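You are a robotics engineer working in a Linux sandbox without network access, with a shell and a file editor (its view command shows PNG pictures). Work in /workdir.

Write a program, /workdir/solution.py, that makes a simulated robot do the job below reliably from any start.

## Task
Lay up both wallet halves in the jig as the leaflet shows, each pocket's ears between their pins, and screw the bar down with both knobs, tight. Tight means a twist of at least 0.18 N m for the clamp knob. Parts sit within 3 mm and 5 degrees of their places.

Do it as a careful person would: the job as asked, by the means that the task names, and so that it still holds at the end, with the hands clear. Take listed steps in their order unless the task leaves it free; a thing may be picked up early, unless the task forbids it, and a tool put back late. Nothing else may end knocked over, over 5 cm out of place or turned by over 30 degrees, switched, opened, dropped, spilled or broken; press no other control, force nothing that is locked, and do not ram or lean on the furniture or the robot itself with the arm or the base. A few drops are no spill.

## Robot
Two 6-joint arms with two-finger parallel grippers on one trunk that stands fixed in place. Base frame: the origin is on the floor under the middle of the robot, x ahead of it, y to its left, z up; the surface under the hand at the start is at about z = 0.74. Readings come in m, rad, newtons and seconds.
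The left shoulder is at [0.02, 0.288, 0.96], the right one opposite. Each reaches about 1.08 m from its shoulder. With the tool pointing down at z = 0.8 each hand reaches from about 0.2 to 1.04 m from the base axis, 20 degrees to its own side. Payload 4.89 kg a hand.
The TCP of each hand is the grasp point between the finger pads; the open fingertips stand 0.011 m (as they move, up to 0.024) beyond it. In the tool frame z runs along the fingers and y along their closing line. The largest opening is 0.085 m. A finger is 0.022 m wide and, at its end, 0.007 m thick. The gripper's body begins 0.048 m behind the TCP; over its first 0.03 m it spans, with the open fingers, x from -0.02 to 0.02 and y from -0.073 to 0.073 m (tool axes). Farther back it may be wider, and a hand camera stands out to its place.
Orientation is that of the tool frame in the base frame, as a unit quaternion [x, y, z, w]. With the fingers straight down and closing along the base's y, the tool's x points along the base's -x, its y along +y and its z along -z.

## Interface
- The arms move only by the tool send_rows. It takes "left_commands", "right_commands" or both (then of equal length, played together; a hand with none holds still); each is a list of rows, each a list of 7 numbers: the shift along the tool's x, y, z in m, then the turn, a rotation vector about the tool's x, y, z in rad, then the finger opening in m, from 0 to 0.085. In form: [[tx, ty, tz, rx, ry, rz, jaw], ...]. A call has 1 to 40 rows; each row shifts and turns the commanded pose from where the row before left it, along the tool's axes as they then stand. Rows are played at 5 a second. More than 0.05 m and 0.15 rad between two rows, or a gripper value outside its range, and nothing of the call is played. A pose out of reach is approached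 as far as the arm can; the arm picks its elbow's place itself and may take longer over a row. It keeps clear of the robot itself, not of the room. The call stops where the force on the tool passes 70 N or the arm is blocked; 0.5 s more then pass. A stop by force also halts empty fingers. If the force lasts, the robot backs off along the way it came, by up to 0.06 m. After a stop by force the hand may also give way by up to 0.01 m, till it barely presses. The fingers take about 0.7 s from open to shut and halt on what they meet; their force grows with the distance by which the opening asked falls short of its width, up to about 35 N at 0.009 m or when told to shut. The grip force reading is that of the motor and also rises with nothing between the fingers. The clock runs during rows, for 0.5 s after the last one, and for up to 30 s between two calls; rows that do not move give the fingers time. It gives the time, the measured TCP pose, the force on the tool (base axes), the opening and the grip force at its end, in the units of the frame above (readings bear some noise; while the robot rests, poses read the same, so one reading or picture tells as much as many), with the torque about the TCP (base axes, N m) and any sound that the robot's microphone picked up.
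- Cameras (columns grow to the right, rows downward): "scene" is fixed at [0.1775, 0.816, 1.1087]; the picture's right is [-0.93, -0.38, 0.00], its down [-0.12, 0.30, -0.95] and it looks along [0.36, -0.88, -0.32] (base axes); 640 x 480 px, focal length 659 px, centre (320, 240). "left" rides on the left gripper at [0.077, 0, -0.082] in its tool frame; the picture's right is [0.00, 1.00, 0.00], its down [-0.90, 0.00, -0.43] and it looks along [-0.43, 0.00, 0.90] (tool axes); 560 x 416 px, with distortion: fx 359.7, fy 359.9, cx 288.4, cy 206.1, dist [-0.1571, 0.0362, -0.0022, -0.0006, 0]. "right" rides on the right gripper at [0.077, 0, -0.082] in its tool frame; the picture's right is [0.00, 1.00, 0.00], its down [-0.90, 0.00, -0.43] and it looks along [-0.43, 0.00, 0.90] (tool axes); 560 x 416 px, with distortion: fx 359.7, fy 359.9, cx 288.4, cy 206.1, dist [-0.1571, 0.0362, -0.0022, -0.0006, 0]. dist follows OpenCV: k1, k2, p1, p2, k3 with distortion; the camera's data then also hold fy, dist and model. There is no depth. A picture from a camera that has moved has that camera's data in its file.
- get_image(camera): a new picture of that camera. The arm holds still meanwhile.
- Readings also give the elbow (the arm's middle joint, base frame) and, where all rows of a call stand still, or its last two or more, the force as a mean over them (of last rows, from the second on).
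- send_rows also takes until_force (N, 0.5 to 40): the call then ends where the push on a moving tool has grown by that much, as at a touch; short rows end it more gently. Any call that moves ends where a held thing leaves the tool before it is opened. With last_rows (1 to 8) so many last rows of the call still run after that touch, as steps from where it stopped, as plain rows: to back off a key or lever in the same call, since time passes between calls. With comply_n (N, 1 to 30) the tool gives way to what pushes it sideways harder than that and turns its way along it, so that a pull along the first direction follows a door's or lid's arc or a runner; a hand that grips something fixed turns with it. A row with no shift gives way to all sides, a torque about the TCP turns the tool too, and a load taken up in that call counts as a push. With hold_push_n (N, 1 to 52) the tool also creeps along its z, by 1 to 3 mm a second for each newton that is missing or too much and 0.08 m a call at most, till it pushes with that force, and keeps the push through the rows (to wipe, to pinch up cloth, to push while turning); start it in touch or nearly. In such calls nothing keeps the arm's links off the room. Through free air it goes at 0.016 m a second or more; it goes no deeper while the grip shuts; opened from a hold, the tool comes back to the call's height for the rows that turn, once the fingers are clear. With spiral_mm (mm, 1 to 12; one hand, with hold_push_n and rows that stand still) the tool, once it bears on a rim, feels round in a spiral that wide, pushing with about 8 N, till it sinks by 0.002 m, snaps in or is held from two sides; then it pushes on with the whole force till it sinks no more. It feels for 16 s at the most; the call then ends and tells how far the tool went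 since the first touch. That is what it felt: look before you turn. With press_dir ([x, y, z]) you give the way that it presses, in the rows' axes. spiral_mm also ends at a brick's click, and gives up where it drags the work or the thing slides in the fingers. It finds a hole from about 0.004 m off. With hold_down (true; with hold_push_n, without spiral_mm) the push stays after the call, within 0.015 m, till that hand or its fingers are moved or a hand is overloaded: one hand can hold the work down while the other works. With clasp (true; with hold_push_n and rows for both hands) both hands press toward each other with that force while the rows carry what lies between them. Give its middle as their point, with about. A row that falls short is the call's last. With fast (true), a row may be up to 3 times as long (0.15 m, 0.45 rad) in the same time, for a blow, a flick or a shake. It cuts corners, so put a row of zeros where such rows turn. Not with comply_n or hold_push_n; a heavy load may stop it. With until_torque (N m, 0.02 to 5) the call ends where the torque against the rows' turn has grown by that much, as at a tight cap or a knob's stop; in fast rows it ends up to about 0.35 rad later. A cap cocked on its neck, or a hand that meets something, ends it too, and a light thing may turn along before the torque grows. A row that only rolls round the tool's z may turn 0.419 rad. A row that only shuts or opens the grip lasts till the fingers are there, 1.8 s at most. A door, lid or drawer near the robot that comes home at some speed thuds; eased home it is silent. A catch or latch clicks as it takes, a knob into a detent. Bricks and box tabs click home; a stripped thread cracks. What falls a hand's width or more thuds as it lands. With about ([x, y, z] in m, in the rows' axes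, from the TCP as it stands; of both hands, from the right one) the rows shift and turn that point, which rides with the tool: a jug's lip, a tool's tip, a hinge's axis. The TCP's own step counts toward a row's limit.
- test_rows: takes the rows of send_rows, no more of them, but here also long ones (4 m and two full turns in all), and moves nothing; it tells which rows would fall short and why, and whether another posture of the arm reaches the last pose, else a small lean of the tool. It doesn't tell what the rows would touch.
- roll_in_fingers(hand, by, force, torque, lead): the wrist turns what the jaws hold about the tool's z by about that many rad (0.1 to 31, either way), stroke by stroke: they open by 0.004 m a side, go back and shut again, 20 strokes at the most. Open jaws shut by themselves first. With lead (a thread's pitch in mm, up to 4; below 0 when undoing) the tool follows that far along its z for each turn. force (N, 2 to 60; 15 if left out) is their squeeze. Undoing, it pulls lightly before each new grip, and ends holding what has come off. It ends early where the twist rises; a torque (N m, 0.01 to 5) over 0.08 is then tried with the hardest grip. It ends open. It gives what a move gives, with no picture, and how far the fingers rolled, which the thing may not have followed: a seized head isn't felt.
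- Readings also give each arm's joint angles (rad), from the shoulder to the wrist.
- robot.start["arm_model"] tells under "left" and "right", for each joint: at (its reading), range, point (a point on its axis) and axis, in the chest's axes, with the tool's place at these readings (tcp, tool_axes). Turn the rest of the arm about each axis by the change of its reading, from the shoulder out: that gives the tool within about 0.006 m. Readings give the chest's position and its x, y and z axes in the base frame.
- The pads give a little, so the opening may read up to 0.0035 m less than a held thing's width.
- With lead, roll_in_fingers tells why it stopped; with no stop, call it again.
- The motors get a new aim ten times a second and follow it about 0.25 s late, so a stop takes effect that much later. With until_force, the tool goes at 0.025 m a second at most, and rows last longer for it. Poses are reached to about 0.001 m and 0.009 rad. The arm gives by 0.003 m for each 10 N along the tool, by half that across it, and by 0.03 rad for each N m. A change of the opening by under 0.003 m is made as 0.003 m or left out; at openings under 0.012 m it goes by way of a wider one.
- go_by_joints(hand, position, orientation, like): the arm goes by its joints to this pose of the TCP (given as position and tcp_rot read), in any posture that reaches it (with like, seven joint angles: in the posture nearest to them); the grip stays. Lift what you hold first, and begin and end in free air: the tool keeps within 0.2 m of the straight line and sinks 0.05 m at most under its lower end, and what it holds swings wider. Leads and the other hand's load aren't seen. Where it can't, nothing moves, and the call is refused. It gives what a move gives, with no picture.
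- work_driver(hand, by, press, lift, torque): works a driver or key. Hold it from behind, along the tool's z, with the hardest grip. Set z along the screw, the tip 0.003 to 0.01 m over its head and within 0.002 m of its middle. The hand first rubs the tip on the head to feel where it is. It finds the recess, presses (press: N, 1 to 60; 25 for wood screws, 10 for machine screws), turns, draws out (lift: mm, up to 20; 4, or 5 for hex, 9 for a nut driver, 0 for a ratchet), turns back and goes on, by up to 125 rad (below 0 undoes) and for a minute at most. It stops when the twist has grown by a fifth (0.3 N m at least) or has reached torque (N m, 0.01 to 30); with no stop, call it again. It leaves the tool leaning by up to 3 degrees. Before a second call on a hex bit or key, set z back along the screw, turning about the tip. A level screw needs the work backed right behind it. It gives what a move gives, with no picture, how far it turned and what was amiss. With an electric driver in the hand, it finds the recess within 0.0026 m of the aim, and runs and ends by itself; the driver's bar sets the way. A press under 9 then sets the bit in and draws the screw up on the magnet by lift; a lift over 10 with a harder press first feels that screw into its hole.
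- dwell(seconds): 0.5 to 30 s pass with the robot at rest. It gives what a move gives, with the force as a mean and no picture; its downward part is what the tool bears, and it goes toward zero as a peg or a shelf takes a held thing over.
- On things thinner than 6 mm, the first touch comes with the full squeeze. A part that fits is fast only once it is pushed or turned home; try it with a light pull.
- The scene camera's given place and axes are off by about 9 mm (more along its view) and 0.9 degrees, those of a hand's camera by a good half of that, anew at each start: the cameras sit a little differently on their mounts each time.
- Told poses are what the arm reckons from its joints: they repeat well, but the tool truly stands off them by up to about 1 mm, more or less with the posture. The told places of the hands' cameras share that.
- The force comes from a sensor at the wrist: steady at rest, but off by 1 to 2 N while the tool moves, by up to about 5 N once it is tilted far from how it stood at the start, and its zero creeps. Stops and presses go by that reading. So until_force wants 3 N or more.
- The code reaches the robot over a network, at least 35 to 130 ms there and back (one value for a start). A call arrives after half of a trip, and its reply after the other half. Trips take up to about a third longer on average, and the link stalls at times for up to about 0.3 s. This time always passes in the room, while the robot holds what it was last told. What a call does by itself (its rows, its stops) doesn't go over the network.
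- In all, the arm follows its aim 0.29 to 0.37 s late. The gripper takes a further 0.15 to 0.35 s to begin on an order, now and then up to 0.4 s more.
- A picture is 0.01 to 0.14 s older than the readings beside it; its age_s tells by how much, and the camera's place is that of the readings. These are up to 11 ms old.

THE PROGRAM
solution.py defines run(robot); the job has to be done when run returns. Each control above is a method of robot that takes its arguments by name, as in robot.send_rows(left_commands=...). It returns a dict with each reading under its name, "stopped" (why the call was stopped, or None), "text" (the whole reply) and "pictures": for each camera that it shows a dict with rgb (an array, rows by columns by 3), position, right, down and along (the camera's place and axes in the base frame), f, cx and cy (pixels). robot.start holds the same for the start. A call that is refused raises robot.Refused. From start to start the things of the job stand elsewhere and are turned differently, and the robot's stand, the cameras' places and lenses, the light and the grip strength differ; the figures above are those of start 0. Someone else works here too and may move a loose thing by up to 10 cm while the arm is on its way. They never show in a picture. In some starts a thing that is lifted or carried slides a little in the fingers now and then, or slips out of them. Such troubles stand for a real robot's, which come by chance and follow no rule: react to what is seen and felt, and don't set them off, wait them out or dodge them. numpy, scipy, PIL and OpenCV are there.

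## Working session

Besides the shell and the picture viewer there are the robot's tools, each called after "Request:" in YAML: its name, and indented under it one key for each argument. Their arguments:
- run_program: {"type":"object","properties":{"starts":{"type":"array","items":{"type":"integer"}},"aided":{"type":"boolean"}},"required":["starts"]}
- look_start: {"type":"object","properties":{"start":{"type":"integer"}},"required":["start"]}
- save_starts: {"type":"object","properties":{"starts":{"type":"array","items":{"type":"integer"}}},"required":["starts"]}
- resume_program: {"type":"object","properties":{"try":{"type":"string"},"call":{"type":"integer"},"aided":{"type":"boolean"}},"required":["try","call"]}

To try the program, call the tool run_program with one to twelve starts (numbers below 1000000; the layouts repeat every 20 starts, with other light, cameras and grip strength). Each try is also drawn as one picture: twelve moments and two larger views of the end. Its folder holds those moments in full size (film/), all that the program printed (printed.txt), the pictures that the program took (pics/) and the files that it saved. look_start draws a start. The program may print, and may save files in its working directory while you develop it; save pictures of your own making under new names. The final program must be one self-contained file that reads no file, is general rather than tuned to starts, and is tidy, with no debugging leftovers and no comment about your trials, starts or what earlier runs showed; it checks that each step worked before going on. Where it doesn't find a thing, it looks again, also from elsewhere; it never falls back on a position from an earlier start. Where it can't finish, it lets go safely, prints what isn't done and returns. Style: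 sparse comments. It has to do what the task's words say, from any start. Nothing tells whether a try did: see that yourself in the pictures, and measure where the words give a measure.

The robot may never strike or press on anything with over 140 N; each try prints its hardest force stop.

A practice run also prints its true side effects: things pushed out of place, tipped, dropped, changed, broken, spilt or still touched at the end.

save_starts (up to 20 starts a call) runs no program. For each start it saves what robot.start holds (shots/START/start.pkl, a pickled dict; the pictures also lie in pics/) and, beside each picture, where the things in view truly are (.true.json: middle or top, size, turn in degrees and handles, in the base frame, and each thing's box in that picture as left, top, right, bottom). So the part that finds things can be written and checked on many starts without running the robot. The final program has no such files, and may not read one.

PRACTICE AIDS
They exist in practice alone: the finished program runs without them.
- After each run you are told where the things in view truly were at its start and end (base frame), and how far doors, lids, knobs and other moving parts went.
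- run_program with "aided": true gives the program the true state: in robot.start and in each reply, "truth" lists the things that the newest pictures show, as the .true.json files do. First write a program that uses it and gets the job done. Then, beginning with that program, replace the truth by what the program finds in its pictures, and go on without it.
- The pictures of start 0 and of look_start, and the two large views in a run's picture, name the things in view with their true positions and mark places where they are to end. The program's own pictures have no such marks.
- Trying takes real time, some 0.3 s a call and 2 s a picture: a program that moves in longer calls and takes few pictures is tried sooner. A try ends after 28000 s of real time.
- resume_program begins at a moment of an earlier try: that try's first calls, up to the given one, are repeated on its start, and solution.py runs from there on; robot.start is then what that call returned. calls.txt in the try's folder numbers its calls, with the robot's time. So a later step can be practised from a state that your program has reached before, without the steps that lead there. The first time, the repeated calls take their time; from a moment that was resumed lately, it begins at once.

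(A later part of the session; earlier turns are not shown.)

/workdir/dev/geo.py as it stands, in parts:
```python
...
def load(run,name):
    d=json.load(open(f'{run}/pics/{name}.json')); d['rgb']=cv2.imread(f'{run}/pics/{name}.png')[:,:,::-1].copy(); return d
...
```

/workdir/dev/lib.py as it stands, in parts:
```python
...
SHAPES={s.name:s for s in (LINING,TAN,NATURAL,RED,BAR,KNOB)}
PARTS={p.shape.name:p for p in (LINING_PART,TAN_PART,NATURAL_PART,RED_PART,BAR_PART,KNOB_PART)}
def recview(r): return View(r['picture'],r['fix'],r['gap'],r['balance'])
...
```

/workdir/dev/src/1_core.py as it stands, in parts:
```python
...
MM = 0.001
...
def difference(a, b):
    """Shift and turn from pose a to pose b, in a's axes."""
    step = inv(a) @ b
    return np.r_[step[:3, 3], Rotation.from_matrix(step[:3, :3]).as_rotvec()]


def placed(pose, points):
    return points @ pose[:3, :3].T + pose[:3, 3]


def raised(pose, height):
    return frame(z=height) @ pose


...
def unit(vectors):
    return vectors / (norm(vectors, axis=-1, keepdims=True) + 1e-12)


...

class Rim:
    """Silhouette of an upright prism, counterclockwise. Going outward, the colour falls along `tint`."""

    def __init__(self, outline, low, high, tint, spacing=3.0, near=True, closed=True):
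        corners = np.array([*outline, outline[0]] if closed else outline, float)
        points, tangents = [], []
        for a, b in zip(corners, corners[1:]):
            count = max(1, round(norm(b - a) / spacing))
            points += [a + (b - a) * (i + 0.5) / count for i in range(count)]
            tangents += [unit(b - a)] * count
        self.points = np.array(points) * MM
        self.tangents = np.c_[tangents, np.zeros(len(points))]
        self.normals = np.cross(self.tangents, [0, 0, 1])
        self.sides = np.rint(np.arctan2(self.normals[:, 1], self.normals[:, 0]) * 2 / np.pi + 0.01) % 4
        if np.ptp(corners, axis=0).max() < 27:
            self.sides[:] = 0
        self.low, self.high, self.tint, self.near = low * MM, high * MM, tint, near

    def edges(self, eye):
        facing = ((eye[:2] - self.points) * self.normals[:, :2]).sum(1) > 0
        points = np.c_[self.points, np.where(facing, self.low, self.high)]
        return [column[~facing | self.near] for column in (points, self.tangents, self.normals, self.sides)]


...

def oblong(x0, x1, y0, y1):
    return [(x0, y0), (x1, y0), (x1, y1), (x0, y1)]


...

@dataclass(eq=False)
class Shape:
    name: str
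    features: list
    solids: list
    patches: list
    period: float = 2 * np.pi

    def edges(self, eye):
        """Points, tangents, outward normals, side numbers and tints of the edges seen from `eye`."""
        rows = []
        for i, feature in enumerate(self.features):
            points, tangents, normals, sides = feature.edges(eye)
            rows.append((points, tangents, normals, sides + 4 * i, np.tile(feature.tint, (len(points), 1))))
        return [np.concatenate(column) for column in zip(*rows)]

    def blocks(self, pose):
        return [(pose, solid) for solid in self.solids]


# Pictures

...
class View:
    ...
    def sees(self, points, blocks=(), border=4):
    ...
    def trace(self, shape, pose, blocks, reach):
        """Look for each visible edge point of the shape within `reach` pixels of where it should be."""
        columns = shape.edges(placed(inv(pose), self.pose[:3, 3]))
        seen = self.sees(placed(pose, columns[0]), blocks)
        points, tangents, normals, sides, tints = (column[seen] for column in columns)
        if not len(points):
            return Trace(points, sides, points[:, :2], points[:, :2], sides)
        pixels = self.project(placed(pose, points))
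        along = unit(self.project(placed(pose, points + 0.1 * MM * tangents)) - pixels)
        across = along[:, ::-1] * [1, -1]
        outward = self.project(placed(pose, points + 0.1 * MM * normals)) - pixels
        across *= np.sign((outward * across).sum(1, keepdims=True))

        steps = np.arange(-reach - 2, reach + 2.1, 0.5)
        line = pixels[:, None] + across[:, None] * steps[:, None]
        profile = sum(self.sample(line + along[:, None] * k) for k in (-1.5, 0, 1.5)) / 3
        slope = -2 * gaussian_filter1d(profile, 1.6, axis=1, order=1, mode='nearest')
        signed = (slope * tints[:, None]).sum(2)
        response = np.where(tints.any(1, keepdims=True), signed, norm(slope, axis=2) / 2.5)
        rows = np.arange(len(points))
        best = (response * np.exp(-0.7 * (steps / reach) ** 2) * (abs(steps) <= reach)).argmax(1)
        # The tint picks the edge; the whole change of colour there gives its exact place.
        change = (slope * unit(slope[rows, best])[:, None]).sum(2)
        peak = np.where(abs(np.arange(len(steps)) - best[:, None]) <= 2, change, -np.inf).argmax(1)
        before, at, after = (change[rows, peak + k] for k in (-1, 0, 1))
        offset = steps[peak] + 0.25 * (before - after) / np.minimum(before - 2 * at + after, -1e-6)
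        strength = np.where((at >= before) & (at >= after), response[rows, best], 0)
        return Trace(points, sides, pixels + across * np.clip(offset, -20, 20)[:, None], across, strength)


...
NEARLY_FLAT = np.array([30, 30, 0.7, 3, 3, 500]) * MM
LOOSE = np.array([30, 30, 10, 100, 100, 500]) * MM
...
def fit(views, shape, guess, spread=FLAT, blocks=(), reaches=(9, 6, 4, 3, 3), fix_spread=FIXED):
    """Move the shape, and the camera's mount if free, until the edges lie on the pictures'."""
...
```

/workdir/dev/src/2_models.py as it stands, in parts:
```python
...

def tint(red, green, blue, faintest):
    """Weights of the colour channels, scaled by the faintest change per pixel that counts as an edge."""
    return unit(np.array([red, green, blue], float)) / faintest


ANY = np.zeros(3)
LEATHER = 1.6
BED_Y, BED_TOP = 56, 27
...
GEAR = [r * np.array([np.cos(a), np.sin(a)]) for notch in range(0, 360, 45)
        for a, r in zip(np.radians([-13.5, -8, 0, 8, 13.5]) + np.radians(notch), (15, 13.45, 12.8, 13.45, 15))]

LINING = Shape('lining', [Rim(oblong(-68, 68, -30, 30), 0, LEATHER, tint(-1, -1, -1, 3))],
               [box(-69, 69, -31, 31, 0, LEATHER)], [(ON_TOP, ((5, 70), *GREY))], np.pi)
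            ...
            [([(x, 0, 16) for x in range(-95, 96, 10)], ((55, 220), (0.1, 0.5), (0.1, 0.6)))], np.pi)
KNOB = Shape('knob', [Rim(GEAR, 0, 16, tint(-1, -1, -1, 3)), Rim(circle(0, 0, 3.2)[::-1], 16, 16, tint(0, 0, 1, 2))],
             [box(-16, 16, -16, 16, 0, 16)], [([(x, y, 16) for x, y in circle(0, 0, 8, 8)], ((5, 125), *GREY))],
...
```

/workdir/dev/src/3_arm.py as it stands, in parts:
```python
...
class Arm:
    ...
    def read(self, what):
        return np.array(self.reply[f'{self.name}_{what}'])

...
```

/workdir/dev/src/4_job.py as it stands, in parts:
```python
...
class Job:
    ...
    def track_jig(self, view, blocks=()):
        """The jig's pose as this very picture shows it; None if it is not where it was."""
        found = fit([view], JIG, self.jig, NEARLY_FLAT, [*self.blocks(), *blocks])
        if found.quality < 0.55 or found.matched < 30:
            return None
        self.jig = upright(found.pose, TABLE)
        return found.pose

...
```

```bash
cd /workdir/dev && python - <<'E'
import re
p='src/1_core.py'; s=open(p).read()
s=s.replace("rows.append((points, tangents, normals, sides + 4 * i, np.tile(feature.tint, (len(points), 1))))",
 "rows.append((points, tangents, normals, sides + 4 * i, np.resize(feature.tint, (len(points), 2, 3))))")
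s=s.replace("""        signed = (slope * tints[:, None]).sum(2)
        response = np.where(tints.any(1, keepdims=True), signed, norm(slope, axis=2) / 2.5)
""","""        signed = (slope @ tints.transpose(0, 2, 1)).max(2)
        response = np.where(tints.any((1, 2))[:, None], signed, norm(slope, axis=2) / 2.5)
""")
open(p,'w').write(s)
p='src/2_models.py'; s=open(p).read()
s=s.replace("Rim(GEAR, 0, 16,","Rim(GEAR, 4, 16,")
open(p,'w').write(s)
E
cat > t6.py <<'E'
from lib import *
import pickle
np.set_printoptions(suppress=True,precision=1,linewidth=200)
st=pickle.load(open('../shots/0/start.pkl','rb')); print([ (j['range']) for j in st['arm_model']['left']['joints']] if 'joints' in st['arm_model']['left'] else st['arm_model']['left'])
R=[r for r in pickle.load(open('../runs/013_start32/rec.pkl','rb')) if r['part']=='lining']
class J(Job):
    def __init__(s,r): s.jig=r['jig']; s.laid=[(SHAPES[n],p) for n,p in r['laid']]
for name,t in [('old',tint(-1,-1,-1,3)),('b8c.8',[tint(-1,-1,-1,8),tint(-1,0,1.35,.8)]),('b6c.6',[tint(-1,-1,-1,6),tint(-1,0,1.35,.6)]),('b10c.6',[tint(-1,-1,-1,10),tint(-1,0,1.25,.6)])]:
  LINING.features[0].tint=np.array(t); print(name)
  for r in R:
    v=recview(r); j=J(r); part=PARTS[r['part']]; place=r['place']
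    if r['tag']=='held': place=raised(place,.005)
    jig=j.track_jig(v,part.shape.blocks(j.jig@place))
    a=fit([v],part.shape,jig@place,NEARLY_FLAT,reaches=(4,3,3))
    b=fit([v],part.shape,jig@place,LOOSE)
    print(f"{r['arm']:5s} {r['tag']:5s} flat q{a.quality:.2f}",difference(jig@place,a.pose)*1e3,f' loose q{b.quality:.2f}',difference(jig@place,b.pose)*1e3)
E
python t6.py
```

```text
{'at': [0.29007, 0.14678, 0.0, 1.63817, 1.7846, 1.57045, 0.29077], 'range': [[-2.96706, 2.96706], [-1.65806, 1.95477], [0.0, 0.0], [0.03491, 2.86234], [-1.15192, 4.76475], [-2.96706, 2.96706], [-3.05433, 3.05433]], 'point': [[0.06, 0.42, 0.0], [0.0205, 0.2878, 0.0], [0.0205, 0.2878, 0.0], [0.1176, 0.3955, 0.4204], [0.4846, 0.2859, 0.3371], [0.4483, 0.1643, 0.3371], [0.544, 0.1356, 0.2371]], 'axis': [[0.0, 0.0, -1.0], [0.286, 0.9582, 0.0], [0.0, 0.0, 0.0], [0.286, 0.9582, 0.0], [-0.286, -0.9582, 0.0], [0.9582, -0.286, -0.0005], [0.0006, 0.0002, 1.0]], 'slides': [False, False, False, False, False, False, False], 'tcp': [0.544, 0.1356, 0.095], 'tool_axes': [[-1.0, -0.0008, 0.0006], [-0.0008, 1.0, -0.0002], [-0.0006, -0.0002, -1.0]]}
old
left  held  flat q0.67 [-0.7 -0.2  1.  -0.1  0.9 -5. ]  loose q0.70 [ -0.6   0.    3.5  15.7 -43.5   2.1]
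left  above flat q0.56 [ 0.4 -0.  -0.1 -0.1  0.1  1.2]  loose q0.69 [-1.5 -1.6  7.7  5.1 19.1  3.4]
left  out   flat q0.77 [ 0.5 -0.5 -0.3  0.3 -0.4 -5. ]  loose q0.77 [ 0.7 -0.6 -0.6 -1.9 -4.3 -3.9]
right held  flat q0.59 [-0.3 -0.2 -0.4  0.1 -0.8  1.3]  loose q0.64 [ -0.4  -0.8   3.3 -64.2 -54.9 -17.9]
right above flat q0.67 [ 0.1 -0.   0.  -0.  -0.1  2.6]  loose q0.72 [-1.6 -1.4  5.4 13.6 55.1 13.8]
right out   flat q0.82 [0.  0.1 0.1 0.2 0.3 4.8]  loose q0.82 [-0.1 -0.   0.3  1.7  1.9  5.2]
b8c.8
left  held  flat q0.79 [-0.5  0.5  0.4  0.2  0.2  2.2]  loose q0.77 [-0.7  0.3  0.7 33.9  6.9  7.5]
left  above flat q0.92 [ 0.4  0.   0.  -0.2  0.1  0.3]  loose q0.88 [ -1.3   0.1   0.5  -0.3 -16.6   1.8]
left  out   flat q0.81 [ 0.4 -0.   0.2 -0.3  0.5 -2.5]  loose q0.84 [-3.2  1.5  3.4 -6.9 -1.6 -5.8]
right held  flat q0.88 [-0.3 -0.2 -0.4  0.2 -0.6  1.9]  loose q0.85 [-0.2 -0.2 -0.5  9.8 -1.5  1.7]
right above flat q0.81 [-1.1 -0.1  0.6 -0.2 -3.3  1.1]  loose q0.82 [ -1.   -0.1   0.5  14.2 -12.8   1.1]
right out   flat q0.80 [ 0.2  0.4 -0.2 -0.6 -0.9  4.9]  loose q0.81 [-2.5 -1.1  2.2 23.1 -3.7  9.3]
b6c.6
left  held  flat q0.82 [-0.6  0.5  0.6  0.3  0.8  4.5]  loose q0.82 [-0.7  0.3  0.7 34.6  6.9  7.7]
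left  above flat q0.92 [ 0.4  0.   0.  -0.2  0.1  0.6]  loose q0.88 [ -1.3   0.1   0.5  -0.7 -16.5   1.7]
left  out   flat q0.80 [ 0.4 -0.1  0.2 -0.3  0.4 -2. ]  loose q0.86 [-3.2  1.5  3.4 -6.2 -1.4 -5.5]
right held  flat q0.88 [-0.3 -0.2 -0.4  0.2 -0.6  1.9]  loose q0.89 [-0.2 -0.2 -0.5  9.  -1.9  2. ]
right above flat q0.80 [-1.1 -0.1  0.6 -0.2 -3.9  1.3]  loose q0.85 [ -1.   -0.1   0.4   5.1 -11.6   1.3]
right out   flat q0.81 [ 0.1  0.3 -0.2 -0.4 -0.6  5.6]  loose q0.79 [-2.6 -1.2  2.4 16.4 -1.4  8.6]
b10c.6
left  held  flat q0.75 [-0.5  0.4  0.4  0.3  0.4  2.3]  loose q0.77 [-0.7  0.3  0.6 31.2  8.7  7.3]
left  above flat q0.71 [-0.8  0.   0.6 -0.1 -3.9  0.6]  loose q0.90 [ -1.3   0.1   0.5  -1.2 -16.6   1.2]
left  out   flat q0.80 [ 0.4 -0.1  0.2 -0.3  0.4 -2.5]  loose q0.84 [-3.2  1.5  3.5 -5.7 -0.7 -4.7]
right held  flat q0.85 [-0.3 -0.2 -0.4  0.1 -0.6  1.9]  loose q0.81 [-0.2 -0.3 -0.5 11.5 -1.4  1.7]
right above flat q0.81 [-1.1 -0.1  0.7 -0.2 -3.8  0.4]  loose q0.83 [ -1.1  -0.1   0.4   2.  -10.4   0.9]
right out   flat q0.71 [ 0.1  0.3 -0.1 -0.6 -0.7  5.5]  loose q0.76 [-2.6 -1.2  2.4 16.9 -1.8  9.2]
```

```bash
cd /workdir/dev && python - <<'E'
p='src/1_core.py'; s=open(p).read()
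a=s.index("class Rim:"); b=s.index("def oblong(")
s=s[:a]+'''def falling(profiles):
    """Drop per pixel along profiles that are sampled outward, every half pixel."""
    return -2 * gaussian_filter1d(profiles, 1.6, axis=1, order=1, mode='nearest')


# A contrast rates each step of colour profiles as an edge; 1 is the faintest that counts.

def tint(red, green, blue, faintest):
    weights = unit(np.array([red, green, blue], float)) / faintest
    return lambda profiles: falling(profiles @ weights)


def any_colour(profiles):
    return norm(falling(profiles), axis=2) / 2.5


def black(profiles):
    """The background is brighter or, even in shadow, browner."""
    red, green, blue = profiles.transpose(2, 0, 1)
    return -falling(green + CH * np.maximum(red - blue, 0) / (green + 10)) / FT
CH, FT = 150, 4


class Rim:
    """Silhouette of an upright prism with a counterclockwise outline; `near` includes the foot of its near side."""

    def __init__(self, outline, low, high, contrast, spacing=3.0, near=True, closed=True):
        corners = np.array([*outline, outline[0]] if closed else outline, float)
        points, tangents = [], []
        for a, b in zip(corners, corners[1:]):
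            count = max(1, round(norm(b - a) / spacing))
            points += [a + (b - a) * (i + 0.5) / count for i in range(count)]
            tangents += [unit(b - a)] * count
        self.points = np.array(points) * MM
        self.tangents = np.c_[tangents, np.zeros(len(points))]
        self.normals = np.cross(self.tangents, [0, 0, 1])
        self.sides = np.rint(np.arctan2(self.normals[:, 1], self.normals[:, 0]) * 2 / np.pi + 0.01) % 4
        if np.ptp(corners, axis=0).max() < 27:
            self.sides[:] = 0
        self.low, self.high, self.contrast, self.near = low * MM, high * MM, contrast, near

    def edges(self, eye):
        facing = ((eye[:2] - self.points) * self.normals[:, :2]).sum(1) > 0
        points = np.c_[self.points, np.where(facing, self.low, self.high)]
        return [column[~facing | self.near] for column in (points, self.tangents, self.normals, self.sides)]


class Posts:
    """Both flanks of upright round posts, at the given heights."""

    def __init__(self, places, radius, heights, contrast):
        self.axes = np.array([(*place, z) for place in places for z in heights]) * MM
        self.radius, self.contrast = radius * MM, contrast

    def edges(self, eye):
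        flank = unit(np.cross(eye - self.axes, [0, 0, 1]))
        normals = np.r_[flank, -flank]
        points = np.r_[self.axes, self.axes] + normals * self.radius
        return [points, np.tile([0.0, 0.0, 1.0], (len(points), 1)), normals, np.zeros(len(points))]


'''+s[b:]
a=s.index("@dataclass(eq=False)\nclass Shape"); b=s.index("# Pictures")
s=s[:a]+'''@dataclass(eq=False)
class Shape:
    name: str
    features: list
    solids: list        # boxes that hide what is behind the thing
    patches: list       # points on it, with limits for their brightness, redness and yellowness
    period: float = 2 * np.pi
    covers: tuple = ()  # blocks that ride on the thing and hide its own edges

    def edges(self, eye):
        """Points, tangents, outward normals and side numbers of the edges seen from `eye`."""
        rows = [feature.edges(eye) for feature in self.features]
        for i, row in enumerate(rows):
            row[3] = row[3] + 4 * i
        return [np.concatenate(column) for column in zip(*rows)]

    def blocks(self, pose):
        return [(pose, solid) for solid in self.solids]


'''+s[b:]
s=s.replace("""        seen = self.sees(placed(pose, columns[0]), blocks)
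        points, tangents, normals, sides, tints = (column[seen] for column in columns)
""","""        covers = [(pose @ place, solid) for place, solid in shape.covers]
        seen = self.sees(placed(pose, columns[0]), [*blocks, *covers])
        points, tangents, normals, sides = (column[seen] for column in columns)
""")
a=s.index("        slope = -2 * gaussian_filter1d(profile"); b=s.index("        rows = np.arange(len(points))")
s=s[:a]+'''        response = np.concatenate([feature.contrast(profile[sides // 4 == i])
                                   for i, feature in enumerate(shape.features)])
'''+s[b:]
s=s.replace("""        # The tint picks the edge; the whole change of colour there gives its exact place.
""","""        # The contrast picks the edge; the whole change of colour there gives its exact place.
        slope = falling(profile)
""")
open(p,'w').write(s)
p='src/2_models.py'; s=open(p).read()
a=s.index("def tint("); b=s.index("LEATHER = 1.6")
s=s[:a]+s[b:]
s=s.replace("ANY","any_colour").replace("0, LEATHER, tint(-1, -1, -1, 3))]","0, LEATHER, black)]")
open(p,'w').write(s)
E
cat > t6.py <<'E'
from lib import *
import lib
np.set_printoptions(suppress=True,precision=1,linewidth=200)
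R=[r for r in pickle.load(open('../runs/013_start32/rec.pkl','rb')) if r['part']=='lining']
class J(Job):
    def __init__(s,r): s.jig=r['jig']; s.laid=[(SHAPES[n],p) for n,p in r['laid']]
for lib.CH,lib.FT in [(150,4),(250,5),(250,7),(400,9)]:
  print(lib.CH,lib.FT)
  for r in R:
    v=recview(r); j=J(r); part=PARTS[r['part']]; place=r['place']
    if r['tag']=='held': place=raised(place,.005)
    jig=j.track_jig(v,part.shape.blocks(j.jig@place))
    a=fit([v],part.shape,jig@place,NEARLY_FLAT,reaches=(4,3,3))
    b=fit([v],part.shape,jig@place,LOOSE)
    print(f"{r['arm']:5s} {r['tag']:5s} flat q{a.quality:.2f}",difference(jig@place,a.pose)*1e3,f' loose q{b.quality:.2f}',difference(jig@place,b.pose)*1e3)
E
python t6.py
```

```text
150 4
left  held  flat q0.74 [-0.4  0.4  0.1  0.1  0.4 -1.2]  loose q0.83 [-0.7  0.3  0.6 32.   8.   7.5]
left  above flat q0.94 [ 0.4  0.   0.1 -0.2  0.5  1.1]  loose q0.92 [ 0.4  0.   0.1 -2.6  1.5  1.2]
left  out   flat q0.94 [ 0.5 -0.4 -0.2  0.6 -0.8 -1.8]  loose q0.94 [ 0.5 -0.4 -0.2  6.3 -1.4 -0.7]
right held  flat q0.78 [-0.3 -0.2 -0.4  0.1 -0.7  2. ]  loose q0.78 [-0.2 -0.2 -0.5 10.2 -2.6  1.7]
right above flat q0.90 [ 0.1 -0.1  0.2  0.1  0.1  1.9]  loose q0.90 [ 0.1 -0.1  0.2  1.3  0.6  2. ]
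right out   flat q0.74 [ 0.1  0.3 -0.1 -0.2 -0.4  5.5]  loose q0.78 [ 0.4  0.7 -0.9 -9.8 -7.8 -1.2]
250 5
left  held  flat q0.81 [-0.5  0.4  0.3  0.2  0.2  0.7]  loose q0.86 [-0.7  0.3  0.6 31.5  8.7  7.5]
left  above flat q0.93 [ 0.4  0.   0.  -0.2  0.3  1. ]  loose q0.92 [ 0.4  0.   0.  -3.3  0.6  0.9]
left  out   flat q0.93 [ 0.5 -0.4 -0.1  0.5 -0.7 -2.3]  loose q0.93 [ 0.5 -0.3 -0.1  5.3 -1.2 -1.2]
right held  flat q0.84 [-0.3 -0.2 -0.4  0.1 -0.6  1.9]  loose q0.78 [-0.2 -0.2 -0.5 10.6 -2.5  1.8]
right above flat q0.90 [ 0.1 -0.1  0.2  0.1 -0.   1.7]  loose q0.89 [ 0.1 -0.1  0.2  1.3  0.1  1.8]
right out   flat q0.74 [ 0.1  0.4 -0.1 -0.3 -0.6  7. ]  loose q0.88 [-0.7 -1.   1.7 21.9 14.3 14.7]
250 7
left  held  flat q0.76 [-0.4  0.4  0.   0.   0.3 -1.7]  loose q0.81 [-0.7  0.3  0.6 31.   7.4  7.5]
left  above flat q0.93 [ 0.4  0.   0.1 -0.1  0.4  1. ]  loose q0.91 [ 0.4  0.   0.1 -3.2  1.2  1. ]
left  out   flat q0.92 [ 0.5 -0.3 -0.1  0.3 -0.3 -2.7]  loose q0.93 [ 0.5 -0.3 -0.1  6.7 -0.1 -1.4]
right held  flat q0.83 [-0.2 -0.2 -0.4  0.1 -0.7  1.8]  loose q0.77 [-0.2 -0.2 -0.5 11.  -2.7  1.7]
right above flat q0.90 [ 0.1 -0.1  0.2  0.1  0.1  1.8]  loose q0.90 [ 0.1 -0.1  0.2  1.3  0.4  1.8]
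right out   flat q0.77 [ 0.1  0.3 -0.2 -0.3 -0.5  6. ]  loose q0.85 [-0.7 -1.   1.7 23.2 14.4 15.8]
400 9
left  held  flat q0.74 [-0.4  0.4  0.2  0.2  0.2 -0.1]  loose q0.81 [-0.7  0.3  0.6 31.2  7.6  7.6]
left  above flat q0.93 [ 0.4  0.   0.  -0.2  0.2  0.9]  loose q0.93 [ 0.4  0.   0.1 -3.4  0.5  0.9]
left  out   flat q0.86 [ 0.4 -0.2  0.   0.1 -0.  -2.6]  loose q0.89 [ -0.5   0.9   2.  -17.3  15.2 -13.4]
right held  flat q0.80 [-0.3 -0.2 -0.4  0.2 -0.6  1.8]  loose q0.77 [-0.2 -0.3 -0.5 12.3 -2.5  1.8]
right above flat q0.83 [ 0.1 -0.1  0.2  0.1  0.1  1.4]  loose q0.85 [ 0.1 -0.1  0.2  1.9  0.4  1.6]
right out   flat q0.73 [ 0.1  0.3 -0.1 -0.2 -0.3  6.1]  loose q0.80 [-0.9 -1.1  2.  15.7 17.  15.5]
```

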